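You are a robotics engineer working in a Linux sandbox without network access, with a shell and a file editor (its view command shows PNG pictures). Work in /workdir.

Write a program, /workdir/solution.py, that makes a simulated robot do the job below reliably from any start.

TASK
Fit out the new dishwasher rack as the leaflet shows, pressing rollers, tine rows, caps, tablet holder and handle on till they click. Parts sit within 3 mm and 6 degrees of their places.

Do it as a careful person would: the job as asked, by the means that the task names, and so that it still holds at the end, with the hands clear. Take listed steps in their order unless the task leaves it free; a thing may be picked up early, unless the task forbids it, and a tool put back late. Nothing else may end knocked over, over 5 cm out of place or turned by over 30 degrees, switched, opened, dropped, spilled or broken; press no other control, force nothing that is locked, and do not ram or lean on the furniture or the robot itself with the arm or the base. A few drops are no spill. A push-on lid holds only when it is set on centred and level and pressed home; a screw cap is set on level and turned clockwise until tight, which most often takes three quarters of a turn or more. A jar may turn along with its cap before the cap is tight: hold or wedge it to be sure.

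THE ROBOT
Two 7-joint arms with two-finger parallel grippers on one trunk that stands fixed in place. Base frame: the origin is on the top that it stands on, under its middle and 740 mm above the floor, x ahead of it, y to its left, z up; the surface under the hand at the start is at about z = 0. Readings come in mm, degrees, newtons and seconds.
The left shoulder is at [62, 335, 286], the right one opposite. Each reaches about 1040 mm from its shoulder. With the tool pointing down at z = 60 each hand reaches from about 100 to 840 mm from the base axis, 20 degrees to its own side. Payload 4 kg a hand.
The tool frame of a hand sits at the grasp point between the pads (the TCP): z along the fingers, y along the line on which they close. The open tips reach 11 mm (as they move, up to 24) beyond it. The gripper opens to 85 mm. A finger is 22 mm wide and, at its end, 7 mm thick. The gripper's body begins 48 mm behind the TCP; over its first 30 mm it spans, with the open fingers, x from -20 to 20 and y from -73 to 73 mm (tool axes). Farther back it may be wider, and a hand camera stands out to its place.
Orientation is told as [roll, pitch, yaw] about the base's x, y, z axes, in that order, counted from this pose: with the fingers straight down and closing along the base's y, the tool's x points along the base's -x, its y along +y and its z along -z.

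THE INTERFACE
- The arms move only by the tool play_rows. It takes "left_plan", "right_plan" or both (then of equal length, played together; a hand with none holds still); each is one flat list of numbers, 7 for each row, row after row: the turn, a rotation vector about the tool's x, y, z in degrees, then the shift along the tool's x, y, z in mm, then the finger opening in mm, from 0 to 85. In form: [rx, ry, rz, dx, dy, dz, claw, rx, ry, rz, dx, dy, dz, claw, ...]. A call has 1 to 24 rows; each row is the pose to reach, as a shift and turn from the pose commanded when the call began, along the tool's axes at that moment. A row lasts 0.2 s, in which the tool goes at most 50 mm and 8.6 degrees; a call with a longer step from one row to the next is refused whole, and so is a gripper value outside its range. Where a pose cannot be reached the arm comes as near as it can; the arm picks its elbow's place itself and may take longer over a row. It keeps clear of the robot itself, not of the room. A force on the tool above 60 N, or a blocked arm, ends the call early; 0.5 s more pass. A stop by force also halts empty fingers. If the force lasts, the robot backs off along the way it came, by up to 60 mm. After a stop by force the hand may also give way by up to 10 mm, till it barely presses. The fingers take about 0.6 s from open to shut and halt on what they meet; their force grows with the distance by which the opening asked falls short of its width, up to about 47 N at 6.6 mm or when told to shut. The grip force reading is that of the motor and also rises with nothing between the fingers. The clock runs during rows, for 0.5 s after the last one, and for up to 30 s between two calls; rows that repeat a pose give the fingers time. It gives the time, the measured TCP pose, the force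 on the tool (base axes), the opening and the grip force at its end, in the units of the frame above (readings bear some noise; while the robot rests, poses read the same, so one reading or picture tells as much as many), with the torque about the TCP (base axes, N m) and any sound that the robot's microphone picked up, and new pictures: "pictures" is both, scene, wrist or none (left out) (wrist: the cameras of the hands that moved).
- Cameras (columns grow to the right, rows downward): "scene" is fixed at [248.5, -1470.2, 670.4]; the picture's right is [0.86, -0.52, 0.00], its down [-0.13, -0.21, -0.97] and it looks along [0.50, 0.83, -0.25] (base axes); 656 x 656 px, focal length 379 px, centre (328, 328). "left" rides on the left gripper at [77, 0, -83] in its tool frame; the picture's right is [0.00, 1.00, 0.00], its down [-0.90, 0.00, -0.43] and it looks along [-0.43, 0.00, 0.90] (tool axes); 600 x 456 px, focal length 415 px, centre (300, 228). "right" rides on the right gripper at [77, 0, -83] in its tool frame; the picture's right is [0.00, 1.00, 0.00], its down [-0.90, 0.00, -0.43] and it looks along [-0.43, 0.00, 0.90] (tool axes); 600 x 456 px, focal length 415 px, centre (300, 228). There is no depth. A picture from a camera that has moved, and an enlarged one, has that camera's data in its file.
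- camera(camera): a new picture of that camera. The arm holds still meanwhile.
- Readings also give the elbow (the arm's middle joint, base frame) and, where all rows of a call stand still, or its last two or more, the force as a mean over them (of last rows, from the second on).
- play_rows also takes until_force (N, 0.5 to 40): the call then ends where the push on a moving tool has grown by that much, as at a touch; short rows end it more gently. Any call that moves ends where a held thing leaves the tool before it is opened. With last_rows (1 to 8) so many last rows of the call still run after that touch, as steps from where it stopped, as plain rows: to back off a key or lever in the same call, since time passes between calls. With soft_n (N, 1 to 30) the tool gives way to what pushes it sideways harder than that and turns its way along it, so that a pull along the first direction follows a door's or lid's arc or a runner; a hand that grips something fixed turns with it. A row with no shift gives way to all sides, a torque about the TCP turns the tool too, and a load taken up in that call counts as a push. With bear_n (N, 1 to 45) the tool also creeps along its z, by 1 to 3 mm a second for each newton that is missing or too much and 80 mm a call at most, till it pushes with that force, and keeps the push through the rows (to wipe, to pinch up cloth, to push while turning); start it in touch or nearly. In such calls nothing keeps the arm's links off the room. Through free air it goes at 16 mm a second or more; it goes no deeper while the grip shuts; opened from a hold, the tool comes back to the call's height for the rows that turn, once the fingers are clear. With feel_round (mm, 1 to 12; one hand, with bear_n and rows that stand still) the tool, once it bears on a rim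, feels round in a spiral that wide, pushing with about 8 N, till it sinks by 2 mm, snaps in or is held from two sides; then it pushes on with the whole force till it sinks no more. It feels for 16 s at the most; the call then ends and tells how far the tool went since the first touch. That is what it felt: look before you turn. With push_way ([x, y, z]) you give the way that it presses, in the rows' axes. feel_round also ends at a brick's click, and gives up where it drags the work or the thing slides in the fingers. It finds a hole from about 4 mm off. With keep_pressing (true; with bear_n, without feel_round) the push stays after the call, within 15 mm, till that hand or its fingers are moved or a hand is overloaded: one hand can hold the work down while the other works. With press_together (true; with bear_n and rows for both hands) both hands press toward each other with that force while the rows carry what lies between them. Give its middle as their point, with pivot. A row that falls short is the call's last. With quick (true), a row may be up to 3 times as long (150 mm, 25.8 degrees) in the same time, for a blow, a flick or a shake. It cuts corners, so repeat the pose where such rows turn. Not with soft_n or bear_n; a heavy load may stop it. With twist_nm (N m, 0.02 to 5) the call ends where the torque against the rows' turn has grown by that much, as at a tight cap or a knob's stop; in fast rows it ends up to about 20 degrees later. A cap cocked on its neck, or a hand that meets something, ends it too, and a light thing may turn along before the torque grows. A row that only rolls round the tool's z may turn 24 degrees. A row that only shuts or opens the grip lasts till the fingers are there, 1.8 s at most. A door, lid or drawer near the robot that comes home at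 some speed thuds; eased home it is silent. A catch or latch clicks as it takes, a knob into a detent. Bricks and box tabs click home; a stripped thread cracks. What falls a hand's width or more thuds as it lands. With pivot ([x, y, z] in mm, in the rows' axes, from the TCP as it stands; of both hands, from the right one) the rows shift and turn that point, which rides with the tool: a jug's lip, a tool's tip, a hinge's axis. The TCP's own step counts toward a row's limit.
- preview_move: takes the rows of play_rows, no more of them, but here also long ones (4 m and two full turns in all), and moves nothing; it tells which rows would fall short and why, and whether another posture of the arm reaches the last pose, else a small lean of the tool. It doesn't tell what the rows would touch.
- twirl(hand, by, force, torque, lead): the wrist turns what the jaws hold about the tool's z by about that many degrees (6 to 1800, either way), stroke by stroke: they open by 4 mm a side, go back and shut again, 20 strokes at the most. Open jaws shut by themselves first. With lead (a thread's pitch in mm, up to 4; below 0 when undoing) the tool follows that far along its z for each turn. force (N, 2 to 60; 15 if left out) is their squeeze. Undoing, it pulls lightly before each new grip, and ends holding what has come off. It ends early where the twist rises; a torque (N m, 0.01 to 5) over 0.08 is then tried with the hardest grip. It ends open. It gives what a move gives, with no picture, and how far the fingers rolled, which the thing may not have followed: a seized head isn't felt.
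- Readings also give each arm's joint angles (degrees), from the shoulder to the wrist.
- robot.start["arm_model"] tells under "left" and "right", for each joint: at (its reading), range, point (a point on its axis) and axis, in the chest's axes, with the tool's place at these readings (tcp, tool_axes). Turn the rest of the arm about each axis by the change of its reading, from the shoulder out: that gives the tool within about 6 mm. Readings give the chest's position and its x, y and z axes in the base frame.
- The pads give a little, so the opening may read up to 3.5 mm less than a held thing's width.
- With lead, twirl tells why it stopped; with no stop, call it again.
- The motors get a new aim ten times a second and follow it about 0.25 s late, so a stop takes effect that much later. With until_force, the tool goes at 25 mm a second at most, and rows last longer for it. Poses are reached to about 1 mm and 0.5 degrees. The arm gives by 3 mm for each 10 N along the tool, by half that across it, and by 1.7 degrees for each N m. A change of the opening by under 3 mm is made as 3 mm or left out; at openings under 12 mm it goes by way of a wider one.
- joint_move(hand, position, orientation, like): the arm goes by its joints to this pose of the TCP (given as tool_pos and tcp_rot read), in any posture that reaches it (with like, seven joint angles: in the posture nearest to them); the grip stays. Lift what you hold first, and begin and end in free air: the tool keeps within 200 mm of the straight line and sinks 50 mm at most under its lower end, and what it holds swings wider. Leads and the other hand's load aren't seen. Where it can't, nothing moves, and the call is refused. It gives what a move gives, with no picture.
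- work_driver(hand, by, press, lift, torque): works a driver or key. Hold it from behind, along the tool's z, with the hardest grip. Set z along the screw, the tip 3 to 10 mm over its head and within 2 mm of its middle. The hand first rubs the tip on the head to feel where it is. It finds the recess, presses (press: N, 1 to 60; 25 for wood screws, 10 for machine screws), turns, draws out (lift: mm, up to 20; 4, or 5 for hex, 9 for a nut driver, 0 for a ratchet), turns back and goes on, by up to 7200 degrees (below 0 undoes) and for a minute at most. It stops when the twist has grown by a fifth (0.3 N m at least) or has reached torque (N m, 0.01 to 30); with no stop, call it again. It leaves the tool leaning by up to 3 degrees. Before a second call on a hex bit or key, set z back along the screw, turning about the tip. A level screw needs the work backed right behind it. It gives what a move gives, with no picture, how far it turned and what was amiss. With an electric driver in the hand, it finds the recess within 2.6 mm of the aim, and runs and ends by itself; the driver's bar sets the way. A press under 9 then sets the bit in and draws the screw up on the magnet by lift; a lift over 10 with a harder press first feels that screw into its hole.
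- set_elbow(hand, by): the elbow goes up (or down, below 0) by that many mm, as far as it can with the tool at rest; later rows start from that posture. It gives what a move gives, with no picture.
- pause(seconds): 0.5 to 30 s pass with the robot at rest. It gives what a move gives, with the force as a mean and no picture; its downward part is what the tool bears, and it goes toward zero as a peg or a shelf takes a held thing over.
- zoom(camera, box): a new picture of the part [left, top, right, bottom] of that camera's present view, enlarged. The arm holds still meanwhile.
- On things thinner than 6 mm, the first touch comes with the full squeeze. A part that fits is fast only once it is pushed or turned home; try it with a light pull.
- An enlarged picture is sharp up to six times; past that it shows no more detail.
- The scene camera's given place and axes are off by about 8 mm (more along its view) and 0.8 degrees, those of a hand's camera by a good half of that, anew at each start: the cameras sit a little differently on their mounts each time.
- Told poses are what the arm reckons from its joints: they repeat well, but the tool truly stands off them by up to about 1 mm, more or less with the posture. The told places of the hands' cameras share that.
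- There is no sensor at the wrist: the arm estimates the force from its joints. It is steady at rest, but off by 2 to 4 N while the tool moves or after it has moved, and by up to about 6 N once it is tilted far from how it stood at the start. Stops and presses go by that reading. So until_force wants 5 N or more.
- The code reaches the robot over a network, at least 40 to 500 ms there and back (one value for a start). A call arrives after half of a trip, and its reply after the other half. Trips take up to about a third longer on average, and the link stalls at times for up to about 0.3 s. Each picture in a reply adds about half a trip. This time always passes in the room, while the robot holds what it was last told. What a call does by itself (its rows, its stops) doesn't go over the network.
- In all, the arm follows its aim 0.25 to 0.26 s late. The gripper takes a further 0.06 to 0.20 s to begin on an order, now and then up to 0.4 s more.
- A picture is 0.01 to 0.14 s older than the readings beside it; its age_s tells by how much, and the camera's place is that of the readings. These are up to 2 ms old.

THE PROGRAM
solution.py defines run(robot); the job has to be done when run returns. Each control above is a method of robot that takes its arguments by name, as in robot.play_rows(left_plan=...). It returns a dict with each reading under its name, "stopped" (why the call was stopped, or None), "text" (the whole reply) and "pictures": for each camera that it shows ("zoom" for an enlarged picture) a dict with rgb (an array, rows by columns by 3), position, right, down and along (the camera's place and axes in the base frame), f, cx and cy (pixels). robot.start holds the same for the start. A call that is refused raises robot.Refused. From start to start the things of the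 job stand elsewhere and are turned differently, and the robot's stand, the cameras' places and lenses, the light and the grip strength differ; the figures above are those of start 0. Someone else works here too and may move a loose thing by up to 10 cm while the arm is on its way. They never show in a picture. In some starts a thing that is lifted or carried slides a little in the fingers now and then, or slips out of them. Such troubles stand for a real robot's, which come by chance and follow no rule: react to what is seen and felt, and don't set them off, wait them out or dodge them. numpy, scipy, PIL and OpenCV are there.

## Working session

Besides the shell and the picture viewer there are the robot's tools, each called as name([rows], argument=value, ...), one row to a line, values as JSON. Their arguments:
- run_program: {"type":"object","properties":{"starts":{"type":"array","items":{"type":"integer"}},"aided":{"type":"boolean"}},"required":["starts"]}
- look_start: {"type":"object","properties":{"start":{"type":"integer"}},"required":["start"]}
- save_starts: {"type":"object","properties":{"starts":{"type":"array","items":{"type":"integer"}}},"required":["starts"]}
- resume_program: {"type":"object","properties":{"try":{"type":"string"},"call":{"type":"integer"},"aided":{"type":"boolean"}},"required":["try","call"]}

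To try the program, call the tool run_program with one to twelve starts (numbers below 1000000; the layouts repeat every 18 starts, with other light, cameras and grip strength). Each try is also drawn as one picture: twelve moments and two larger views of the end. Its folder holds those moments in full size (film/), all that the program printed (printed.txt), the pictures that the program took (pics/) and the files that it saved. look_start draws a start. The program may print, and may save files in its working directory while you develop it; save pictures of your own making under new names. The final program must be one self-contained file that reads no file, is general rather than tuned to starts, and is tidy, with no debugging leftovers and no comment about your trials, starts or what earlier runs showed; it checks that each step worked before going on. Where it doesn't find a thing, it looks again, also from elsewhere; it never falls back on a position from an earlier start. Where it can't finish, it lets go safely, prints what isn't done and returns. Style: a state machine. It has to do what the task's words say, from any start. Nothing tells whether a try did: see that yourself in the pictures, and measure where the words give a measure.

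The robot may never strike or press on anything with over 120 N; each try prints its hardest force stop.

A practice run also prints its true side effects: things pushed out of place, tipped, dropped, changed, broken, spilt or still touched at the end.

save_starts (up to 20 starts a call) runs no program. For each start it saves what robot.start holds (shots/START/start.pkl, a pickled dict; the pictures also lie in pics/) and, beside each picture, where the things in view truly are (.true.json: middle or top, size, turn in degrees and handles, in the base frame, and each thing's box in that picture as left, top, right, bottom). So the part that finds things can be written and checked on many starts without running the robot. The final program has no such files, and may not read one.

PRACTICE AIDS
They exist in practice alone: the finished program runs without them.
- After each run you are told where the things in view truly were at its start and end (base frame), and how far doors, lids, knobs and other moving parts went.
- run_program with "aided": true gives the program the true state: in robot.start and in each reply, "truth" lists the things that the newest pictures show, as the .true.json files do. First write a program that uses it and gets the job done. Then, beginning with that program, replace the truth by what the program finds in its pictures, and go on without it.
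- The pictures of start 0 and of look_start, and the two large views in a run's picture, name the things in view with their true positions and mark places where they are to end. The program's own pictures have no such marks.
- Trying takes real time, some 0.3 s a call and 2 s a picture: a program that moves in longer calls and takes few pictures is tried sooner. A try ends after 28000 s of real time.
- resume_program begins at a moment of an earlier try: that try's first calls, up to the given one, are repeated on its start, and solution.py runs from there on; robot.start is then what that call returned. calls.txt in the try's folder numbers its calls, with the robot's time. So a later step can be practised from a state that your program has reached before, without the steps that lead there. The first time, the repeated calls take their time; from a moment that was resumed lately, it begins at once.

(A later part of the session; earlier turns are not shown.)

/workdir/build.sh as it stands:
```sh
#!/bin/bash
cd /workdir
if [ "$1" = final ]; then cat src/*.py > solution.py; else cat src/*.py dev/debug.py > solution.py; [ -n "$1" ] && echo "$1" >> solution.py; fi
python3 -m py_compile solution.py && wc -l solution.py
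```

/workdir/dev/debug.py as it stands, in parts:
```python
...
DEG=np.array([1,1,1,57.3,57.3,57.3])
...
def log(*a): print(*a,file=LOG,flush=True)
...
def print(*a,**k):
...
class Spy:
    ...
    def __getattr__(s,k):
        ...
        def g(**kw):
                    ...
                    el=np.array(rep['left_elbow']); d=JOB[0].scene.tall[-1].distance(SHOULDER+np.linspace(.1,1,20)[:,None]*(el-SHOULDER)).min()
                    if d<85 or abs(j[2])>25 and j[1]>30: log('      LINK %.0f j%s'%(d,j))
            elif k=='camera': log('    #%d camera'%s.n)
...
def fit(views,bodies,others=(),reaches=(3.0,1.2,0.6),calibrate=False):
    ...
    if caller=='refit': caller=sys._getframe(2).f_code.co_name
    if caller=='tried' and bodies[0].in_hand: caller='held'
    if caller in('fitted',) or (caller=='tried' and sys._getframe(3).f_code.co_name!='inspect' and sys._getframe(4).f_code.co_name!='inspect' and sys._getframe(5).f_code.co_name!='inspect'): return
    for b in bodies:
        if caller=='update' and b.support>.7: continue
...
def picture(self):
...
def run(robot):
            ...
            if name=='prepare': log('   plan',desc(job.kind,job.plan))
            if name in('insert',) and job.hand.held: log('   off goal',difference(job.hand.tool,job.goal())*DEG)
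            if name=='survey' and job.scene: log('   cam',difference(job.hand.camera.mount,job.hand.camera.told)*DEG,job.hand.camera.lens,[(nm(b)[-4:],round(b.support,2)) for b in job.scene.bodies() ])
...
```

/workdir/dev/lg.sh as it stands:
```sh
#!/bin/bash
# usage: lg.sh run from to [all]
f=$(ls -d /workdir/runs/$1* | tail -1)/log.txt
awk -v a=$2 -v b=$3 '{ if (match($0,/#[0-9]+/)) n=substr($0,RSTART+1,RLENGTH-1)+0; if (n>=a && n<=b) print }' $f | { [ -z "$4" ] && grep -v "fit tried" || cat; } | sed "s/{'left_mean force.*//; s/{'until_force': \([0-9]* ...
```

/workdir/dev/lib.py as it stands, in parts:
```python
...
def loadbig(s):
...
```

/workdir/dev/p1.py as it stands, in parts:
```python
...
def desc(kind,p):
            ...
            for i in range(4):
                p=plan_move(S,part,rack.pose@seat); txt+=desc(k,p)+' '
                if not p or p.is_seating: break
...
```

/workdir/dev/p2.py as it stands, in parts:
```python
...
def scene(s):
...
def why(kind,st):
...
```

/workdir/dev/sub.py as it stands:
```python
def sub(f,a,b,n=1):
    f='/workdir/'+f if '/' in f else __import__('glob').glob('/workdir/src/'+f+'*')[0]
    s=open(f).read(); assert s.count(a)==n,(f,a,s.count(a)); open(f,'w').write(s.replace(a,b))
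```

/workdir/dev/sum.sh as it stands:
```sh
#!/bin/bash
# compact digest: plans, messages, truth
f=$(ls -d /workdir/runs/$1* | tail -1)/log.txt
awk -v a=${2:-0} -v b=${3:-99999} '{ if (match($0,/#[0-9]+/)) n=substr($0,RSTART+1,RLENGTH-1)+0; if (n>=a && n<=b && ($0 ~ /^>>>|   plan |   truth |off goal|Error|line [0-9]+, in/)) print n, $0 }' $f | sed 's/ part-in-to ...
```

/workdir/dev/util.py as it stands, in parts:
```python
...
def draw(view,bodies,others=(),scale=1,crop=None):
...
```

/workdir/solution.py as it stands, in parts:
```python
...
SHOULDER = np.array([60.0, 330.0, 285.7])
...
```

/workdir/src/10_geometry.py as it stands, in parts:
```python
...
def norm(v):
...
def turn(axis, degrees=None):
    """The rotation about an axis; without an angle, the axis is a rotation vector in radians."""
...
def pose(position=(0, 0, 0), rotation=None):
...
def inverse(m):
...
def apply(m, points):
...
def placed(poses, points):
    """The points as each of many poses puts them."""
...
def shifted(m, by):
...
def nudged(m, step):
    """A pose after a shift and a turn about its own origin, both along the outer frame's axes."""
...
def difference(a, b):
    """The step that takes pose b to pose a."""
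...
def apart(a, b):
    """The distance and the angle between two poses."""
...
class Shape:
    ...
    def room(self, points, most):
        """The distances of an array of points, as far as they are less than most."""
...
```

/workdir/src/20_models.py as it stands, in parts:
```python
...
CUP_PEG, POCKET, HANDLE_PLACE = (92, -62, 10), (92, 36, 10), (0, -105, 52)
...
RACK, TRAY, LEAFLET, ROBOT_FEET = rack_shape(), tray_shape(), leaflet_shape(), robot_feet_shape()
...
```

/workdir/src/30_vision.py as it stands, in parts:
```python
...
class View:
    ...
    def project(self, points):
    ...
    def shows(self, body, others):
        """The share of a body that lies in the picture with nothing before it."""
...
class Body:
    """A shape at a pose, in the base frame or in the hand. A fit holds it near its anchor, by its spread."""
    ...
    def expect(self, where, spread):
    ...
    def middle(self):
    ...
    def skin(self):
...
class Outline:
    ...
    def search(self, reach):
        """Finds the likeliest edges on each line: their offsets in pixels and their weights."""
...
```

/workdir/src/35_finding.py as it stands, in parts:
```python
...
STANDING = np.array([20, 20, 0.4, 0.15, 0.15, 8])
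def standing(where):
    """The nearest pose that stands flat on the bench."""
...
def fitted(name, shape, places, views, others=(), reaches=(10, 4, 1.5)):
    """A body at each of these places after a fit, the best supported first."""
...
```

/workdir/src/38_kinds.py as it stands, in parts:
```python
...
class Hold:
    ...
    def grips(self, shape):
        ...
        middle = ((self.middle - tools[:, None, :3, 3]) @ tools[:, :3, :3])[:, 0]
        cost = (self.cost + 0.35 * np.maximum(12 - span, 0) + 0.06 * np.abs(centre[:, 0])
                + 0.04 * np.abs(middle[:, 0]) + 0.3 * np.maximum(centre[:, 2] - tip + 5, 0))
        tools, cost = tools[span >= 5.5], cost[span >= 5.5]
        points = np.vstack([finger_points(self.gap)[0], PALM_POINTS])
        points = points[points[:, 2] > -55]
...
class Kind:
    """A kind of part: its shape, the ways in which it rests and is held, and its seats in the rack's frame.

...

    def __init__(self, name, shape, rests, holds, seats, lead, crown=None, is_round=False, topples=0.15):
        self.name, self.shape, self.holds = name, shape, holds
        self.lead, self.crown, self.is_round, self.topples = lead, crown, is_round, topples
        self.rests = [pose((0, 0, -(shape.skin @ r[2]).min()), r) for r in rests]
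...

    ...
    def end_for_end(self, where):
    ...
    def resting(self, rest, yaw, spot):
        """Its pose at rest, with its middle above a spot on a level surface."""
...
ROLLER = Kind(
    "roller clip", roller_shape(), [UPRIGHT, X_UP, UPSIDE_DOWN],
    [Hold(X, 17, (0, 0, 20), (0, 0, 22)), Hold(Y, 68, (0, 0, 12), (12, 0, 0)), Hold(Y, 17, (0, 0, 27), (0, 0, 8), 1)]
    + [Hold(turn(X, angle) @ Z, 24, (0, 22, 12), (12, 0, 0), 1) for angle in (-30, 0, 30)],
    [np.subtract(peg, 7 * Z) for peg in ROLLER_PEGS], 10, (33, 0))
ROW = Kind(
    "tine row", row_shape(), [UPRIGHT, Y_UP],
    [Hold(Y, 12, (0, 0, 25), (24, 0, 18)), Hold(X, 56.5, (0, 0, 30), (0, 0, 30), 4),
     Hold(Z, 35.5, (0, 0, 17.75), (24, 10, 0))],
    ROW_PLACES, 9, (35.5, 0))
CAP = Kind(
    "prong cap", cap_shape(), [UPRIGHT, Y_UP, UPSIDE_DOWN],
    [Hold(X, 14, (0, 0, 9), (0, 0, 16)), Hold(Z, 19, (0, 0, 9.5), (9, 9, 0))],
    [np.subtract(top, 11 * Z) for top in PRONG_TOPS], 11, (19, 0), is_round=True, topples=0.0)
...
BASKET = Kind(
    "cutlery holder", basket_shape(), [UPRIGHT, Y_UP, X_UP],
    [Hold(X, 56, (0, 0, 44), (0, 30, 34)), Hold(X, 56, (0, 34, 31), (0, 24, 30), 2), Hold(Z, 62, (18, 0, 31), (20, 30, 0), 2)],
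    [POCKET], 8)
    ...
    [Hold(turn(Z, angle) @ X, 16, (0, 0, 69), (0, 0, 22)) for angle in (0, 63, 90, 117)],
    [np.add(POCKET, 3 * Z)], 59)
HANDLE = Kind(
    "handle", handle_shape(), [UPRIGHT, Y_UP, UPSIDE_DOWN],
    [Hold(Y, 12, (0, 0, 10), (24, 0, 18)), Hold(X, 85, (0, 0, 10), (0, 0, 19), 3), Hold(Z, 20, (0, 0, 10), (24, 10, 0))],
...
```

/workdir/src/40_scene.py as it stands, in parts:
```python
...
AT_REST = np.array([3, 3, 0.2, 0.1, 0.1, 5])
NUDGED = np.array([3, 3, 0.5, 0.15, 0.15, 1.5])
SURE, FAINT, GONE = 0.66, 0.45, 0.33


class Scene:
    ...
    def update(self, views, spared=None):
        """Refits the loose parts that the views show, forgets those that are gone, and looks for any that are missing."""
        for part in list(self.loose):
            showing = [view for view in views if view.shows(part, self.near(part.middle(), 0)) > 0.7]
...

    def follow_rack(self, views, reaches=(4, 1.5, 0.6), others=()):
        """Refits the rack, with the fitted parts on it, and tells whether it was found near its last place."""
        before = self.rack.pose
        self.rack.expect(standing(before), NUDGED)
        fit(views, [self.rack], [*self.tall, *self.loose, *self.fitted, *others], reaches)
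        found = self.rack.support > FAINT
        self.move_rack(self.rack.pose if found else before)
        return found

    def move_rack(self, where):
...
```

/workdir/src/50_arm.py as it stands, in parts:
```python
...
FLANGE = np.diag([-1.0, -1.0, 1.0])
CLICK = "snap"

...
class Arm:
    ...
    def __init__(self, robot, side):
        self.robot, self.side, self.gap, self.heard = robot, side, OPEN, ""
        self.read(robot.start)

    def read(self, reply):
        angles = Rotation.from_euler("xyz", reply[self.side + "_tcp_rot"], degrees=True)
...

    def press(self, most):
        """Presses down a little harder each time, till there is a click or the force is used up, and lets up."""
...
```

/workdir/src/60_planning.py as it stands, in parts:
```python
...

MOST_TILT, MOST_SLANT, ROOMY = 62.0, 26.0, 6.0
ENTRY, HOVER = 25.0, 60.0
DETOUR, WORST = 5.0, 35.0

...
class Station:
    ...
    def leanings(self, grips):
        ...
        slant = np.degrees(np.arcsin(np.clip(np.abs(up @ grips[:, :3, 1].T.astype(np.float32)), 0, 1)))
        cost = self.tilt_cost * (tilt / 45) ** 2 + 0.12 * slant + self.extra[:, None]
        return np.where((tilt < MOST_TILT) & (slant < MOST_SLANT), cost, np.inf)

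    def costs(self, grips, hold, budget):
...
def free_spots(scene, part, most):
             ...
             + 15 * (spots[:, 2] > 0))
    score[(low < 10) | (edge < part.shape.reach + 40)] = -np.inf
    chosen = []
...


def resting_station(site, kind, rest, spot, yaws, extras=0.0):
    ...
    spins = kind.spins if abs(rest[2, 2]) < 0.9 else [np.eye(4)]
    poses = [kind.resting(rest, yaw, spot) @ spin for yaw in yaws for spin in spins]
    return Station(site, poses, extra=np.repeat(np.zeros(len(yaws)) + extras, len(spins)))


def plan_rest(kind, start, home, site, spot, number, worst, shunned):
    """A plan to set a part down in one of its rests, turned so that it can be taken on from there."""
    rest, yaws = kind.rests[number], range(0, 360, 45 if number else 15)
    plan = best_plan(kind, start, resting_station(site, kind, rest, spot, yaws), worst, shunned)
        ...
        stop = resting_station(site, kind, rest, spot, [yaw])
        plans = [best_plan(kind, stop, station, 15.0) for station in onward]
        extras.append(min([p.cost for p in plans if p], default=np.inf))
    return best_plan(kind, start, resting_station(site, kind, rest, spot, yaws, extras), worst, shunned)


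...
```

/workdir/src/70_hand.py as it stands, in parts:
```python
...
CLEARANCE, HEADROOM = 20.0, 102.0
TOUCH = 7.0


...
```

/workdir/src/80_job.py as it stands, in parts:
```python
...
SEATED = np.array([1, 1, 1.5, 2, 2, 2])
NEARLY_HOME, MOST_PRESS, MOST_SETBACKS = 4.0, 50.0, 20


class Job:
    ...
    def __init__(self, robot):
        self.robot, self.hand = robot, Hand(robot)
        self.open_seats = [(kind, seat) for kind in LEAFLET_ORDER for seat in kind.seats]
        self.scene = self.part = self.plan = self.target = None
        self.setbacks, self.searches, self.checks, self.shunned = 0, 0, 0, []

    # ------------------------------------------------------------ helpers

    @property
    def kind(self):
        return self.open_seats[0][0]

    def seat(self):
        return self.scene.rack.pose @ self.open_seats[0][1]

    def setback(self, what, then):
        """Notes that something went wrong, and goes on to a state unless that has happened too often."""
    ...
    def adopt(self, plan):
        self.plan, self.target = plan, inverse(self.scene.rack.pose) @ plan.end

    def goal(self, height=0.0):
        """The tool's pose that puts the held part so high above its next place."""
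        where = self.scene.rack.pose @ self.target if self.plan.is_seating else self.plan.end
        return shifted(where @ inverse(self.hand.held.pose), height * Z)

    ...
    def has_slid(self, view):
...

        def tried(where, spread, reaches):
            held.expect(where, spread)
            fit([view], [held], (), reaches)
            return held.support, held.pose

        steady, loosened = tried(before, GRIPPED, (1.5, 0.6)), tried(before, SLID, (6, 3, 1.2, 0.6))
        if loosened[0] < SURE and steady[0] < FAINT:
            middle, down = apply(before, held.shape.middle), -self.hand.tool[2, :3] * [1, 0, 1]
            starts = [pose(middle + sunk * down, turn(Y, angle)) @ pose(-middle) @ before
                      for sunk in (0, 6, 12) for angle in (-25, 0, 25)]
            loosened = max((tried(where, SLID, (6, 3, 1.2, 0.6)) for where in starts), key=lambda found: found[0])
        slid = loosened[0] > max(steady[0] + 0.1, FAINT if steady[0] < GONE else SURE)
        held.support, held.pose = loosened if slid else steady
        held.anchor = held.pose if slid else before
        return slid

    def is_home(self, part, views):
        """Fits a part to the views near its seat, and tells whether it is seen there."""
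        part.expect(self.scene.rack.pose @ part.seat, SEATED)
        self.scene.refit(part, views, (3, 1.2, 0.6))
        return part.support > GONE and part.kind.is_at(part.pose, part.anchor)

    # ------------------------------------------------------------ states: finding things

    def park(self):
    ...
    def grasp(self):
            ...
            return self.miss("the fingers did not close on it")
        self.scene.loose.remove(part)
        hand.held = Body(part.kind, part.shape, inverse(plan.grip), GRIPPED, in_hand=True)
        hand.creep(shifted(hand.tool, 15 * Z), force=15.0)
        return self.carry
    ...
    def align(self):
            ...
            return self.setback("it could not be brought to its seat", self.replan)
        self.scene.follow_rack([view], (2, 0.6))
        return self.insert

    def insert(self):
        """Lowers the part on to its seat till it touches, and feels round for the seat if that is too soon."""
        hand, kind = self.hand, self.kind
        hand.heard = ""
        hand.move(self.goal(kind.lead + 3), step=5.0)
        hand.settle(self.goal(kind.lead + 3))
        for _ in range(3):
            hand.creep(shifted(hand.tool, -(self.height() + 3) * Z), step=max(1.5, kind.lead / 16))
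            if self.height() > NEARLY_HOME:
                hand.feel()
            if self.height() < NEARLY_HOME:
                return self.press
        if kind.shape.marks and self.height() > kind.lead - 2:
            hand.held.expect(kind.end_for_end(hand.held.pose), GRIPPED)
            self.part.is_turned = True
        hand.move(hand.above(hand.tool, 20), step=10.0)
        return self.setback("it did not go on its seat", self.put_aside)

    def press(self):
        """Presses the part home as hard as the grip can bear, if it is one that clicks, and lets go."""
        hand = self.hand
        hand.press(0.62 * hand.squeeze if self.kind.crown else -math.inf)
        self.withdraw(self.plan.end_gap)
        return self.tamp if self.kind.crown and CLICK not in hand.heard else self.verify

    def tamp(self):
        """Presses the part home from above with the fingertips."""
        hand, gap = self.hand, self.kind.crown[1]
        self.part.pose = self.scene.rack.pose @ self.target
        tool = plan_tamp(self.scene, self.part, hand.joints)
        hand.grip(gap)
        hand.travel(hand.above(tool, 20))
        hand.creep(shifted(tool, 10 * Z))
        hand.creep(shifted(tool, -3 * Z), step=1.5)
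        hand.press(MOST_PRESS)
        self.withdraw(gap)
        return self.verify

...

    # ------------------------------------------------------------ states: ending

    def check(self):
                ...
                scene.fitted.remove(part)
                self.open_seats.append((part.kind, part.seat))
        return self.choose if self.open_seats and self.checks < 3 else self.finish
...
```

```bash
cd /workdir && cat > /tmp/e.py <<'E'
exec(open('dev/sub.py').read())
sub('38','''        cost = (self.cost + 0.35 * np.maximum(12 - span, 0) + 0.06 * np.abs(centre[:, 0])
                + 0.04 * np.abs(middle[:, 0]) + 0.3 * np.maximum(centre[:, 2] - tip + 5, 0))
        tools, cost = tools[span >= 5.5], cost[span >= 5.5]
''','''        cost = (self.cost + np.interp(span, (4, 6, 12), (8, 2.1, 0)) + 0.06 * np.abs(centre[:, 0])
                + 0.04 * np.abs(middle[:, 0]) + 0.3 * np.maximum(centre[:, 2] - tip + 5, 0))
        tools, cost = tools[span >= 4], cost[span >= 4]
''')
sub('60','MOST_TILT, MOST_SLANT, ROOMY = 62.0, 26.0, 6.0','MOST_TILT, MOST_SLANT, ROOMY = 70.0, 40.0, 6.0')
sub('60','''        cost = self.tilt_cost * (tilt / 45) ** 2 + 0.12 * slant + self.extra[:, None]
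''','''        cost = self.tilt_cost * (tilt / 45) ** 2 + 0.12 * slant + self.extra[:, None]
        cost += 0.4 * (np.maximum(tilt - 61, 0) + np.maximum(slant - 26, 0))
''')
sub('60','''range(0, 360, 45 if number else 15)''','''range(0, 360, 30 if number else 15)''')
sub('60','''        plans = [best_plan(kind, stop, station, 15.0) for station in onward]
        extras.append(min([p.cost for p in plans if p], default=np.inf))
''','''        plans = [best_plan(kind, stop, station, DEAD_END) for station in onward]
        extras.append(min([p.cost for p in plans if p], default=DEAD_END + 0.02 * norm(spot - SHOULDER)))
''')
sub('60','DETOUR, WORST = 5.0, 35.0','DETOUR, DEAD_END, WORST = 5.0, 15.0, 60.0')
E
python3 /tmp/e.py; (python3 dev/p1.py 0 1 2 3 4 5 6 7 8 > /tmp/pa.txt 2>&1 &) ; timeout 570 python3 dev/p1.py 9 10 11 12 13 14 15 16 17 > /tmp/pb.txt 2>&1; cat /tmp/pa.txt /tmp/pb.txt | grep "start\|NONE" | cut -c1-330
```

```text
start 9
start 10
start 11
start 12
   ine row 3s S0.0 h0 0u/0>0u/0 g20,20 | S0.0 h0 0d/0>0u/0 g20,20 | NONE | r1:13.6 h2 0d/0>0d/0 g44,44 S8.5 h1 59u/0>29d/0 g62,62 
start 13
start 14
start 15
start 16
start 17
```

```bash
cd /workdir && sleep 30; cat /tmp/pa.txt /tmp/pb.txt | python3 -c "
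import sys,re
for l in sys.stdin:
    if l.startswith('start'): s=l.split()[1]; continue
    for seg in l.split('|'):
        c=[float(x) for x in re.findall(r'(?:S|r\d:)(\d+\.\d)',seg)]
        if 'NONE' in seg or (c and (max(c)>14.5 or len(c)>2)): print(s,l.split()[0:3],re.sub(r' g\d+,\d+','',seg.strip())[:150])
"; grep -c start /tmp/pa.txt;  grep -o " [0-9]*s " /tmp/pa.txt /tmp/pb.txt | awk '{print $2}' | sort -n | tail -3
```

```text
0 ['er', 'clip', '17s'] r1:20.4 h3 45u/0>45u/0 r0:10.3 h1 30d/0>59u/0 S0.3 h1 14d/0>15d/0
0 ['ong', 'cap', '39s'] ong cap 39s r1:16.2 h1 22d/0>7d/0 S5.3 h0 59u/0>29d/0
0 ['handle', '6s', 'r1:16.2'] handle 6s r1:16.2 h2 22d/0>22d/0 S6.8 h1 59u/0>29d/0
1 ['ine', 'row', '4s'] r1:17.9 h2 0u/0>0u/0 r0:12.9 h1 37u/0>52d/0 S5.7 h1 14d/0>14d/0
2 ['er', 'clip', '12s'] r1:21.9 h3 44u/0>45u/0 r0:10.2 h1 30d/0>59u/0 S0.3 h1 7d/0>7d/0
3 ['er', 'clip', '13s'] r1:20.4 h1 37u/0>37u/0 r0:10.2 h1 30d/0>59u/0 S1.0 h1 14d/0>14d/0
3 ['ong', 'cap', '29s'] ong cap 29s r1:15.0 h0 14d/0>14d/0 S5.3 h0 59u/0>29d/0
5 ['er', 'clip', '6s'] r1:19.4 h1 30u/0>29u/0 S5.4 h1 59u/0>30d/0
5 ['ine', 'row', '3s'] r1:16.8 h2 0u/0>0d/0 S10.5 h1 52d/0>37u/0
5 ['ong', 'cap', '25s'] r1:18.4 h1 7u/0>7u/0 S4.4 h0 59u/0>29d/0
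6 ['er', 'clip', '10s'] r1:17.8 h3 22u/0>22u/0 r0:10.2 h1 30d/0>59u/0 S1.0 h1 7u/0>7u/0
7 ['er', 'clip', '13s'] r1:23.6 h5 52u/0>52u/0 r0:10.9 h1 30d/0>59u/0 S0.3 h1 14d/0>15d/0
8 ['er', 'clip', '11s'] r1:19.1 h1 37u/0>37u/0 r0:10.3 h1 30d/0>59u/0 S0.3 h1 14d/0>15d/0
9 ['er', 'clip', '12s'] r1:15.5 h4 30u/0>30u/0 S6.4 h1 59u/0>29d/0
10 ['er', 'clip', '12s'] r1:22.5 h3 45u/0>45u/0 r0:10.2 h1 30d/0>59u/0 S3.9 h1 14d/0>15d/0
11 ['er', 'clip', '15s'] r1:36.9 h1 52u/0>52u/0 r1:16.4 h1 7u/0>7u/0 r0:10.6 h1 59u/0>30d/0 S1.0 h1 7d/0>7d/0
11 ['ong', 'cap', '18s'] r1:14.6 h1 0d/0>0d/0 S5.3 h0 59u/0>29d/0
11 ['ong', 'cap', '18s'] r1:17.1 h0 15u/15>0d/0 S5.3 h0 59u/0>29d/0
12 ['ine', 'row', '3s'] NONE
13 ['er', 'clip', '5s'] r0:15.9 h2 54u/12>59u/0 S3.2 h1 14d/0>15d/0
13 ['ong', 'cap', '39s'] ong cap 39s r1:15.2 h1 22d/0>7u/0 S5.3 h0 59u/0>30d/0
14 ['ine', 'row', '3s'] r1:15.8 h2 0d/0>0d/0 S10.5 h1 52u/0>37d/0
16 ['er', 'clip', '16s'] r1:34.6 h1 29u/0>29u/0 r1:16.2 h1 0d/0>0d/0 r0:10.2 h1 30d/0>59u/0 S0.3 h1 14d/0>15d/0
16 ['handle', '5s', 'S14.7'] handle 5s S14.7 h1 37d/0>52u/0
9
40s
41s
41s
```

```bash
cd /workdir && python3 dev/p2.py row 12 | cut -c1-400; python3 - <<'E'
import sys; sys.argv=['x']; __name__='m'
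exec(open('/workdir/dev/p2.py').read())
cam,V,T,*_=loadbig(12); S=scene(12)
b=[b for b in S.loose if b.kind is ROW]
v=max(V,key=lambda v:min(v.shows(x,[]) for x in b))
px=np.vstack([v.project(x.skin())[0] for x in b]); lo=np.maximum(px.min(0)-20,0).astype(int); hi=(px.max(0)+20).astype(int)
cv2.imwrite('/tmp/s.png',draw(v,[],(),3,(*lo,*hi)))
E
```

```text
start 12 rack [528.8 336.1   0.1] 115.15830673731179 leaf [320.8 507.3  -0.1] 44.00196533593878
  part [318.7  58.2  12.5] rest 1 all 392 
  part [119.  173.6   8.5] rest 1 all 84 
  part [353.1  16.2  30. ] rest 0 all 2644 
  part [391.  -19.1  30. ] rest 0 all 2709 
  seat [607.7 323.5  10.2] all 2470 
  seat [567.8 304.8  10.1] all 2649 
  seat [528.  286.1  10. ] all 2660 
  seat [488.2 267.4  10. ] all 244 
```

View /tmp/s.png

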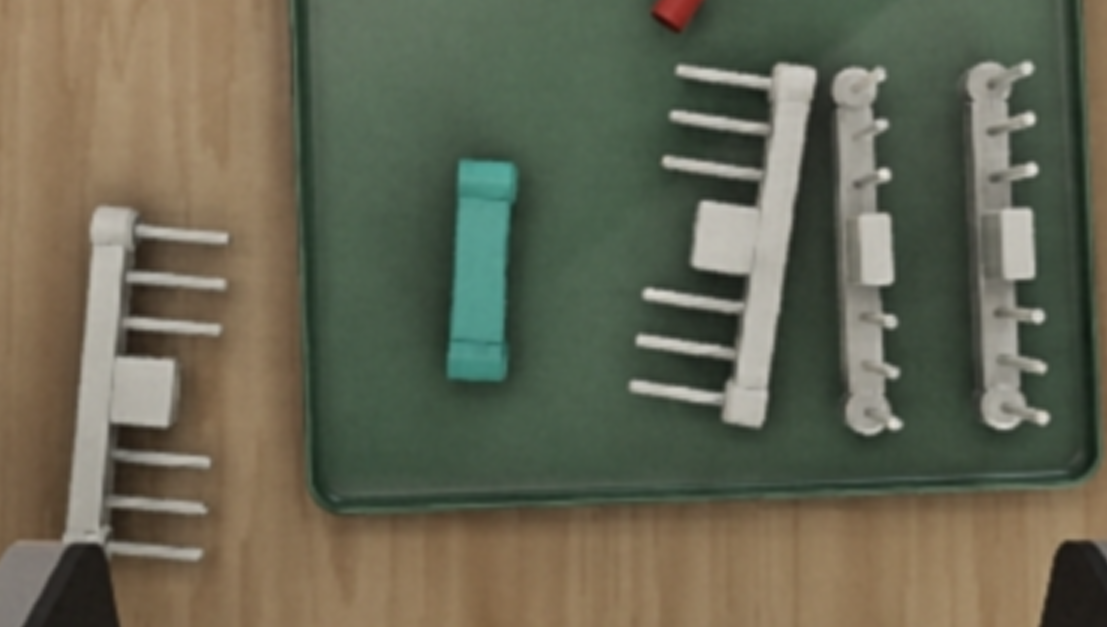

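```bash
cd /workdir && cat > /tmp/a.py <<'E'
import sys; sys.argv=['x']; __name__='m'
exec(open('/workdir/dev/p2.py').read())
exec(open('/workdir/dev/p1.py').read().split('\n',2)[2].split('for s in')[0])
S=scene(12); k=ROW
S.loose=[b for b in S.loose if b.kind is not ROLLER and not (b.kind is ROW and b.middle()[2]>20)]
part=min([b for b in S.loose if b.kind is k],key=lambda b:b.middle()[0])
st=Station(Site(S.bodies([part]),part.middle()),part.pose@k.spins)
grips,own,holds=k.grips
print(part.middle(),why(k,st))
for h in range(len(k.holds)):
    m=holds==h; c,_=st.costs(grips[m],k.holds[h],np.inf); c=c+own[m]; o=np.argsort(c)[:4]
    print('  h',h,np.isfinite(c).sum(),c[o],own[m][o],[st.site.opening(st.poses[_[i]],grips[m][i],k.holds[h],k.shape) for i in o if np.isfinite(c[i])],[ (st.poses[_[i]]@grips[m][i])[:3,[0,2]].T.round(1).tolist() for i in o[:2] if np.isfinite(c[i])])
print(free_spots(S,part,3))
print(desc(k,plan_move(S,part,S.rack.pose@k.seats[2])))
E
python3 /tmp/a.py | cut -c1-400
```

```text
[119.  173.6   8.5] ['h1 n957 tip590 fing940 reach228 link228 palm615 | tf589 tfr150 tfrp84 all84', 'h2 n3043 tip1348 fing3043 reach70 link81 palm2016 | tf1348 tfr48 tfrp0 all0']
  h 0 0 [inf inf inf inf] [1.1 1.3 1.8 1. ] [] []
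  h 1 146 [5.3 5.3 5.4 5.4] [5.  5.  4.8 4.8] [62, 62, 62, 62] [[[0.6, -0.7, -0.4], [-0.2, 0.3, -0.9]], [[0.6, -0.7, -0.4], [-0.2, 0.3, -0.9]]]
  h 2 0 [inf inf inf inf] [1.1 0.8 0.8 0.8] [] []
[]
NONE
```

```bash
cd /workdir && cat > /tmp/e.py <<'E'
exec(open('dev/sub.py').read())
sub('60','score[(low < 10) | (edge < part.shape.reach + 40)] = -np.inf','score[(low < 20 - 0.6 * part.shape.reach) | (edge < part.shape.reach + 40)] = -np.inf')
sub('60','''    poses = [kind.resting(rest, yaw, spot) @ spin for yaw in yaws for spin in spins]
    return Station(site, poses, extra=np.repeat(np.zeros(len(yaws)) + extras, len(spins)))
''','''    poses = np.array([kind.resting(rest, yaw, spot) for yaw in yaws])
    extras = np.where(site.fine.room(placed(poses, kind.shape.skin)).min(1) < ROOMY, np.inf, extras)
    return Station(site, [where @ spin for where in poses for spin in spins], extra=np.repeat(extras, len(spins)))
''')
E
python3 /tmp/e.py; python3 /tmp/a.py | tail -2 | cut -c1-400
```

```text
[array([789.6, 477.6,   3.7]), array([237.6, -74.4,   0. ]), array([381.6, 273.6,   0. ])]
r0:11.7 h1 37d/0>52u/0 g62,62
```

```bash
cd /workdir && dev/sum.sh 018_start4 0 200 | cut -c1-900 | head -3; dev/sum.sh 018_start0 0 90 | cut -c1-700 | head -2; dev/sum.sh 018_start1 0 80 | cut -c1-500 | head -2;  dev/sum.sh 018_start7 0 80 | cut -c1-500 | head -2; dev/lg.sh 018_start7 38 78 | grep -v LINK | cut -c1-130
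```

```text
23 T clip [87.4 28.7 -7.6] 0 mine 0 [4.0, 37.0];23 plan S3.0 h0 45d/0>45d/0 g46,46;50 >>> tablet holder: it did not go on its seat;50 off goal [-1.5 -0.3 56.9 0. -0.3 0.1];66 T row [-121.8 -122.7 -16.5] 0 mine 0 [4.0, 56.0];66 plan S0.6 h0 7u/0>7u/0 g46,44;93 >>> tablet holder: it did not go on its seat;93 off goal [-3.6 -5.9 85.2 177.9 -26.7 0.4];111 T row [-121. -123.7 -16.5] 0 mine 0 [4.0, 56.0];111 plan S0.6 h0 7u/0>7u/0 g46,44;135 >>> tablet holder: it did not go on its seat;135 off goal [-3.1 -0.3 56.1 -0.3 -0.6 0.4];153 T row [-120.4 -123.4 -16.3] 0 mine 0 [4.0, 56.0];153 plan S0.6 h0 7u/0>7u/0 g46,44;179 >>> tablet holder: it did not go on its seat;179 off goal [-1.7 1.8 55.8 0. -0. 0.4];195 T cap [62.5 26.7 2.4] 90 mine 0 [2.0, 19.0];195 plan S0.5 h0 0d/0>0u/0 g46,46;
25 T divider [36. 67.1 -27.1] 0 mine 0 [4.0, 86.0];25 plan S0.6 h0 14u/0>14u/0 g46,46;48 off goal [-1.7 1.8 2.2 -0. -0.4 -0.5];84 
>>> fitted a tablet holder;84 T rack frame [110.3 21.9 -20.1] 0 mine 0 [0.0, 88.0];89 T holder [-0.2 0. 0.3] 0 mine 0 [4.0, 66.0];89 plan S0.0 h0 0u/0>0u/0 g64,64;
23 T divider [25.3 64.4 -26.] 0 mine 0 [4.0, 86.0];23 plan S0.6 h0 15u/0>15u/0 g46,46;45 off goal [-0.5 -2.2 2.3 -0.1 -1.5 0.3];77 
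>>> fitted a tablet holder;77 T rack frame [108.9 23.8 -19.6] 0 mine 0 [0.0, 88.0];
25 T holder [-0.6 -0.9 -0.8] 0 mine 0 [4.0, 32.0];25 plan S0.6 h0 15u/0>14u/0 g46,46;47 off goal [-0.2 -1.3 2.9 -0.2 -2. -1.5];79 
>>> fitted a tablet holder;79 T holder [0.3 0.8 -0.7] 0 mine 0 [10.0, 38.0];
 #38 camera
 fit held tablet holder sup 0.91 n66 d[ 0.4 0.3 -0.3 -0.3 -0.4 -0.3] at[ 2.9 0.2 20.1] 
 fit held tablet holder sup 0.90 n66 d[ 0.4 0.3 -0.4 -0.3 -0.3 -0.4] at[ 2.9 0.2 20. ] 
 fit follow_rack rack sup 0.82 n341 d[ 0.3 -0.7 -0.5 0.1 0.1 -0.1] at[458.8 399.5 43.5] 
== align #38 t=93 cpu=13
 #39 play u7 n=10 p[559.5 415.7 57.9] F[ 0.9 -1.3 -1.8] w38.0/37 
 #40 camera
 fit held tablet holder sup 0.92 n68 d[ 0.6 0.3 -0.5 -0.3 0.1 -0.4] at[ 3.1 0.2 19.9] 
 fit held tablet holder sup 0.91 n68 d[ 0.7 0.3 -0.5 -0.4 0.1 -0.4] at[ 3.2 0.2 19.8] 
 fit follow_rack rack sup 0.78 n217 d[ 0. 0.1 -0.1 0.2 0.2 -0.1] at[458.9 399.5 43.9] 
== insert #40 t=96 cpu=13
 #41 play n=3 p[558.8 415.4 52.3] F[-0.2 -0.9 -1.5] w38.0/37 
 #42 play n=2 p[558.8 415.2 53.5] F[-0.7 -1. -2.6] w38.0/37 
 #43 play n=2 p[559.4 416. 52. ] F[-0.9 -0.8 -2.2] w38.0/37 
 #44 play u7 n=10 p[559.5 415.7 49.1] F[-1.5 -1.2 -1.1] w38.0/37 TOUCH row 6
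 #45 play {'bear_n': 12.0, 'feel_round': 4.0, 'push_way': [-0.2554457579357905, 0.006749645738004962, 0.9667998278004711]} n=2 p[5
 #46 play u7 n=6 p[559.3 414.4 46.2] F[-1.6 -0.7 -3.9] w38.0/37 TOUCH row 4
 #47 play {'bear_n': 12.0, 'feel_round': 4.0, 'push_way': [-0.27228024704057435, 0.011755418030637134, 0.9621461828737091]} n=2 p[
 off goal [-0.2 -1.3 2.9 -0.2 -2. -1.5]
== press #47 t=139 cpu=13
 #48 play n=2 p[559. 414. 44.7] F[ 1.8 -4.3 7.7] w37.6/37 
 #49 play n=2 p[559. 414. 44.7] F[-0.1 -4.2 10. ] w37.6/37 
 #50 play n=2 p[559. 413.9 44.7] F[-1.3 -4.4 14. ] w37.6/37 
 #51 play n=2 p[559. 413.9 44.7] F[-2.2 -4.5 16. ] w37.6/37 
 #52 play n=2 p[559. 413.9 44.7] F[-2.8 -4.6 17.7] w37.6/37 
 #53 play n=2 p[559. 413.9 44.6] F[-4.4 -5. 21.7] w37.6/37 
 #54 play n=2 p[559.2 413.9 44.4] F[-6.8 -5.2 24.3] w37.6/37 
 #55 play n=2 p[559.2 413.9 44.3] F[-0.2 -3.7 10.6] w37.6/37 
 #56 play n=1 p[559.1 413.9 44.3] F[ 0.4 -1. -2.1] w46.8/0 
 #57 play n=5 p[556.1 415.4 62. ] F[ 0.4 -2.2 -3.5] w46.8/0 
 #58 play n=3 p[559.2 413.7 104.2] F[-0.5 -0.3 -4.7] w46.8/0 
 #59 play n=1 p[559.2 413.6 104. ] F[-0.6 -0.4 -4.6] w85.2/0 
== tamp #59 t=154 cpu=13
 #60 play n=1 p[559.2 413.6 104. ] F[-0.7 -0.5 -4.7] w26.0/0 
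 #61 play n=5 p[567.8 415.2 126.7] F[-1.3 -0.3 -1.1] w26.0/0 
 #62 play u7 n=8 p[567.2 414.7 93.3] F[-0.1 -1. -1.1] w25.6/0 
 #63 play u7 n=6 p[567.1 415. 69.8] F[-0.3 -1.7 -2.5] w25.6/0 
 #64 play u7 n=10 p[567.2 414.9 65.7] F[-0.3 -0.9 -2.3] w26.0/0 TOUCH row 7
 #65 play n=2 p[567.3 415. 65.6] F[-1.2 -0.9 0.5] w26.0/0 
 #66 play n=2 p[567.3 415. 65.5] F[-1.7 -1. 2.7] w26.0/0 
 #67 play n=2 p[567.3 415. 65.5] F[-2.7 -1.1 4.6] w26.0/0 
 #68 play n=2 p[567.3 415.1 65.4] F[-3.7 -1.4 8.3] w26.0/1 
 #69 play n=2 p[567.3 415.1 65.4] F[-4.4 -1.4 10.2] w26.0/1 
 #70 play n=2 p[567.3 415.1 65.3] F[-5.6 -1.6 13.7] w26.0/1 
 #71 play n=2 p[567.3 415.2 65.3] F[-6.3 -1.5 15.6] w26.4/2 
 #72 play n=2 p[567.4 415.2 65.2] F[-7.6 -1.7 19.3] w26.4/2 
 #73 play n=2 p[567.5 415.2 65.2] F[-8. -1.7 21.1] w26.4/4 
 #74 play n=2 p[566.5 415.4 61.4] F[-8.5 -1.8 19.2] w26.4/2 {'heard': 'snap'}
 #75 play n=2 p[566.5 415.5 61.5] F[-4.7 -1.4 8.4] w26.0/0 
 #76 play n=1 p[566.4 415.5 61.5] F[-4.8 -1.4 8.2] w26.0/0 
 #77 play n=5 p[567.5 415. 81.4] F[-0.7 -1.6 -6.2] w26.0/0 
 #78 play n=3 p[566. 415.4 121.8] F[ 0. -2.2 -4.9] w26.0/0 
```

```bash
cd /workdir && cat > dev/snaps.py <<'E'
import re,sys,glob
for d in sorted(sum([glob.glob('/workdir/runs/'+a+'*') for a in sys.argv[1:]],[])):
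    try: L=open(d+'/log.txt').read().split('\n')
    except OSError: continue
    prev=None; out=[]; st=''; kind=''
    for l in L:
        if l.startswith('=='): st=l.split()[1]
        m=re.search(r'fit held (\w+ \w+|handle)',l)
        if m: kind=m.group(1).replace('rack ','')[:3]
        m=re.search(r'#(\d+) play.* p\[([^\]]*)\] F\[([^\]]*)\]',l)
        if m:
            z=float(m.group(2).split()[2]); f=float(m.group(3).split()[2])
            if 'snap' in l and prev: out.append('%s %s dz%.1f F%.0f'%(kind,st[:2]+('*' if 'feel_round' in l else ''),prev[0]-z,prev[1]))
            prev=(z,f)
    print(d.split('/')[-1],'; '.join(out))
E
python3 dev/snaps.py 014 015 016 018
```

```text
014_start0 
015_start0  pr dz2.3 F23
015_start2  pr dz3.0 F19
016_start0 rol pr dz1.5 F23; rol pr dz1.1 F14; rol pr dz1.2 F20
016_start2 rol pr dz1.1 F21; rol pr dz1.0 F14; rol pr dz0.9 F10; rol pr dz0.9 F13; tin pr dz0.9 F17; tin pr dz1.2 F29; tin pr dz1.1 F14; tin pr dz1.8 F24; pro pr dz2.2 F22; pro pr dz1.1 F18; pro pr dz0.9 F26; pro pr dz1.1 F15; pro pr dz0.9 F13
018_start0 tab ta dz2.1 F25; han pr dz0.8 F16
018_start1 tab ta dz3.8 F24; han ta dz1.1 F29
018_start4 tab ta dz3.9 F30; han ta dz0.9 F28
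018_start7 tab ta dz3.8 F21
```

```bash
cd /workdir && cat > /tmp/e.py <<'E'
exec(open('dev/sub.py').read())
# arm
s=open('src/50_arm.py').read(); i=s.index('    def press(self, most):')
open('src/50_arm.py','w').write(s[:i]+'''    def touch(self, depth, step=1.5):
        """Goes straight down by this much at most, till the hand or its load touches."""
        self.idle = self.force
        self.shift(-depth * Z, step=step, until_force=TOUCH)

    def press(self, most, lowest):
        """After a touch, presses harder step by step and yields sideways, till a click or a limit; then lets up."""
        give = 0.15 * (Z + self.tool[2, 2] * self.tool[:3, 2])
        for _ in range(14):
            load = self.force - self.idle
            if CLICK not in self.heard and load[2] < most and self.tool[2, 3] > lowest:
                self.shift(0.1 * load * [1, 1, 0] - np.clip(most + 1 - load[2], 3, 9) * give)
        for _ in range(2):
            load = self.force - self.idle
            if load[2] > 6:
                self.shift(0.1 * load * [1, 1, 0] + 1.2 * (load[2] - 2) * give)
''')
sub('50','CLICK = "snap"','CLICK, TOUCH = "snap", 7.0')
sub('50','''        self.read(robot.start)
''','''        self.read(robot.start)
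        self.idle = self.force
''')
sub('70','TOUCH = 7.0\n','')
# kinds
sub('38','''ways in which it rests and is held, and its seats in the rack's frame.''','''ways in which it rests and is held, and its seats on the rack or on its host.''')
sub('38','''is_round=False, topples=0.15):
        self.name, self.shape, self.holds = name, shape, holds
''','''is_round=False, topples=0.15, host=None):
        self.name, self.shape, self.holds, self.host = name, shape, holds, host
''')
sub('38','[np.add(POCKET, 3 * Z)], 59)','[3 * Z], 59, host=BASKET)')
# scene
sub('40','''NUDGED = np.array([3, 3, 0.5, 0.15, 0.15, 1.5])
''','''NUDGED = np.array([3, 3, 0.5, 0.15, 0.15, 1.5])
PLAY = np.array([1, 1, 0.1, 0.05, 0.05, 0.7])
''')
sub('40','''        before = self.rack.pose
        self.rack.expect(standing(before), NUDGED)
        fit(views, [self.rack], [*self.tall, *self.loose, *self.fitted, *others], reaches)
        found = self.rack.support > FAINT
        self.move_rack(self.rack.pose if found else before)
        return found
''','''        def tried(where, spread, reaches):
            rack = Body("rack", RACK, standing(where), spread)
            fit(views, [rack], [*self.tall, *self.loose, *self.fitted, *others], reaches)
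            return rack

        best = tried(self.rack.pose, NUDGED, reaches)
        if best.support < SURE:
            steps = itertools.product((-18, 0, 18), (-18, 0, 18), [0], [0], [0], np.radians([-5, 0, 5]))
            farther = max((tried(nudged(self.rack.pose, np.array(step)), STANDING, (10, 4)) for step in steps),
                          key=lambda rack: rack.support)
            farther = tried(farther.pose, NUDGED, (4, 1.5, 0.6))
            best = farther if farther.support > max(best.support + 0.1, 0.6) else best
        if best.support > FAINT:
            self.move_rack(best.pose)
        return best.support > FAINT

    def follow_part(self, part, views):
        """Refits a part that sits on the rack with some play."""
        part.expect(part.pose, PLAY)
        self.refit(part, views, (2, 0.6))
        if part.support > FAINT:
            part.seat = inverse(self.rack.pose) @ part.pose
        self.move_rack(self.rack.pose)
''')
sub('40','''        """Refits the loose parts that the views show, forgets those that are gone, and looks for any that are missing."""
''','''        """Refits the things that the views show, forgets parts that are gone, and looks for any that are missing."""
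        showing = [view for view in views if view.shows(self.rack, self.tall) > 0.35]
        if showing:
            self.follow_rack(showing)
''')
# job
sub('80','''NEARLY_HOME, MOST_PRESS, MOST_SETBACKS = 4.0, 50.0, 20
''','''ASIDE = 1.3 * np.array([0 * X, X, -X, Y, -Y])
NEARLY_HOME, MOST_PRESS, MOST_SETBACKS = 5.2, 50.0, 20
''')
sub('80','''        self.setbacks, self.searches, self.checks, self.shunned = 0, 0, 0, []
''','''        self.setbacks, self.searches, self.checks, self.tries, self.shunned = 0, 0, 0, 0, []
''')
sub('80','''    def seat(self):
        return self.scene.rack.pose @ self.open_seats[0][1]
''','''    @property
    def host(self):
        """What the next part goes on."""
        return next((part for part in self.scene.fitted if part.kind is self.kind.host), self.scene.rack)

    def seat(self):
        return self.host.pose @ self.open_seats[0][1]
''')
sub('80','plan, inverse(self.scene.rack.pose) @ plan.end','plan, inverse(self.host.pose) @ plan.end')
sub('80','where = self.scene.rack.pose @ self.target if','where = self.host.pose @ self.target if')
sub('80','''            fit([view], [held], (), reaches)
            return held.support, held.pose
''','''            fit([view], [held], (), reaches)
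            return held.support * (1 if spread is GRIPPED else min(held.seen / 15, 1)), held.pose
''')
sub('80','''            middle, down = apply(before, held.shape.middle), -self.hand.tool[2, :3] * [1, 0, 1]
            starts = [pose(middle + sunk * down, turn(Y, angle)) @ pose(-middle) @ before
                      for sunk in (0, 6, 12) for angle in (-25, 0, 25)]
''','''            pivot, down = apply(before, self.plan.hold.middle), -self.hand.tool[2, :3] * [1, 0, 1]
            starts = [pose(pivot + sunk * down, turn(Y, angle)) @ pose(-pivot) @ before
                      for sunk in (-7, 0, 7, 14) for angle in range(-80, 81, 16)]
''')
sub('80','''        self.scene.loose.remove(part)
        hand.held = Body(''','''        self.scene.loose.remove(part)
        self.tries = 0
        hand.held = Body(''')
s=open('src/80_job.py').read(); i=s.index('        self.scene.follow_rack([view], (2, 0.6))\n        return self.insert'); j=s.index('    # ------------------------------------------------------------ states: ending')
open('src/80_job.py','w').write(s[:i]+'''        self.scene.follow_rack([view], (2, 0.6))
        if self.kind.host:
            self.scene.follow_part(self.host, [view])
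        return self.insert

    def insert(self):
        """Lowers the part till it touches; one that does not click aims a little aside at each new try."""
        hand, kind = self.hand, self.kind
        above = shifted(self.goal(kind.lead + 3), self.host.pose[:3, :3] @ ASIDE[0 if kind.crown else self.tries])
        hand.heard = ""
        hand.move(above, step=5.0)
        hand.settle(above)
        hand.touch(kind.lead + 6, max(1.5, kind.lead / 20))
        if kind.crown:
            return self.press
        return self.release if self.height() < NEARLY_HOME else self.retry

    def press(self):
        """Feels for the seat if the part stands on top of it, and presses as hard as the grip can bear."""
        hand = self.hand
        if self.height() > (NEARLY_HOME if self.tries else self.kind.lead - 1.2):
            hand.feel()
        hand.press(0.62 * hand.squeeze, self.goal(-2)[2, 3])
        if CLICK in hand.heard:
            return self.release
        view = hand.picture()
        self.has_slid(view)
        self.scene.follow_rack([view])
        return self.release if self.height() < NEARLY_HOME and apart(hand.tool, self.goal())[1] < 10 else self.retry

    def retry(self):
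        """Lifts a part that has not gone on, to try again or to take it anew; it may be the wrong way up."""
        hand, kind, self.tries = self.hand, self.kind, self.tries + 1
        is_last = self.tries == (2 if kind.crown else len(ASIDE))
        if is_last and kind in (CAP, HANDLE) and self.height() > kind.lead - 2:
            hand.held.expect(kind.end_for_end(hand.held.pose), GRIPPED)
            self.part.is_turned = True
        hand.move(hand.above(hand.tool, 20), step=10.0)
        return self.setback("it did not go on its seat", self.put_aside if is_last else self.replan)

    def release(self):
        self.withdraw(self.plan.end_gap)
        return self.tamp if self.kind.crown and CLICK not in self.hand.heard else self.verify

    def tamp(self):
        """Presses the part home from above with the fingertips."""
        hand, gap = self.hand, self.kind.crown[1]
        self.part.pose = self.host.pose @ self.target
        tool = plan_tamp(self.scene, self.part, hand.joints)
        hand.grip(gap)
        hand.travel(hand.above(tool, 20))
        hand.creep(shifted(tool, 10 * Z))
        hand.touch(13)
        hand.press(MOST_PRESS, tool[2, 3] - 3)
        self.withdraw(gap)
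        return self.verify

    def verify(self):
        """Takes the part as fitted if it has clicked, and else if it is seen to sit on its seat."""
        scene, part = self.scene, self.part
        part.pose = self.host.pose @ self.target
        part.seat = inverse(scene.rack.pose) @ part.pose
        if CLICK not in self.hand.heard:
            views = self.close_views(part)[1]
            scene.follow_rack(views, (2, 0.6), [part])
            if not self.is_home(part, views):
                scene.loose.append(part)
                self.shunned.append(self.plan.grip)
                return self.setback("it is not home", self.inspect)
        print(f"fitted a {self.kind.name}")
        scene.fitted.append(part)
        self.taken_seats[part] = self.open_seats.pop(0)
        self.setbacks, self.searches, self.shunned = 0, 0, []
        return self.choose

'''+s[j:])
sub('80','self.open_seats.append((part.kind, part.seat))','self.open_seats.append(self.taken_seats.pop(part))')
sub('80','''        self.open_seats = [(kind, seat) for kind in LEAFLET_ORDER for seat in kind.seats]
''','''        self.open_seats, self.taken_seats = [(kind, seat) for kind in LEAFLET_ORDER for seat in kind.seats], {}
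''')
sub('dev/p1.py','p=plan_move(S,part,rack.pose@seat)','seat0=seat; seat=pose(POCKET)@seat if k.host and i==0 else seat; p=plan_move(S,part,rack.pose@seat)')
sub('dev/debug.py',"if name in('insert',) and job.hand.held: log('   off goal',difference(job.hand.tool,job.goal())*DEG)","if name in('insert','press') and job.hand.held: log('   off goal',name[0],difference(job.hand.tool,job.goal())*DEG,job.hand.heard)")
sub('dev/debug.py',"if caller=='tried' and bodies[0].in_hand: caller='held'","if caller=='tried' and bodies[0].in_hand: caller='held'\n    if caller=='tried' and bodies[0].kind=='rack': caller='follow'\n    if caller=='follow' and reaches==(10,4) or caller=='held' and sys._getframe(2).f_code.co_name!='has_slid': return")
sub('dev/debug.py',"if d<85 or abs(j[2])>25 and j[1]>30:","if d<62 or abs(j[2])>45 and j[1]>45:")
E
python3 /tmp/e.py && ./build.sh STOP=0 && grep -n "self.plan.grip" src/80_job.py
```

```text
2194 solution.py
242:        self.shunned.append(self.plan.grip)
269:        self.shunned.append(self.plan.grip)
366:                self.shunned.append(self.plan.grip)
```

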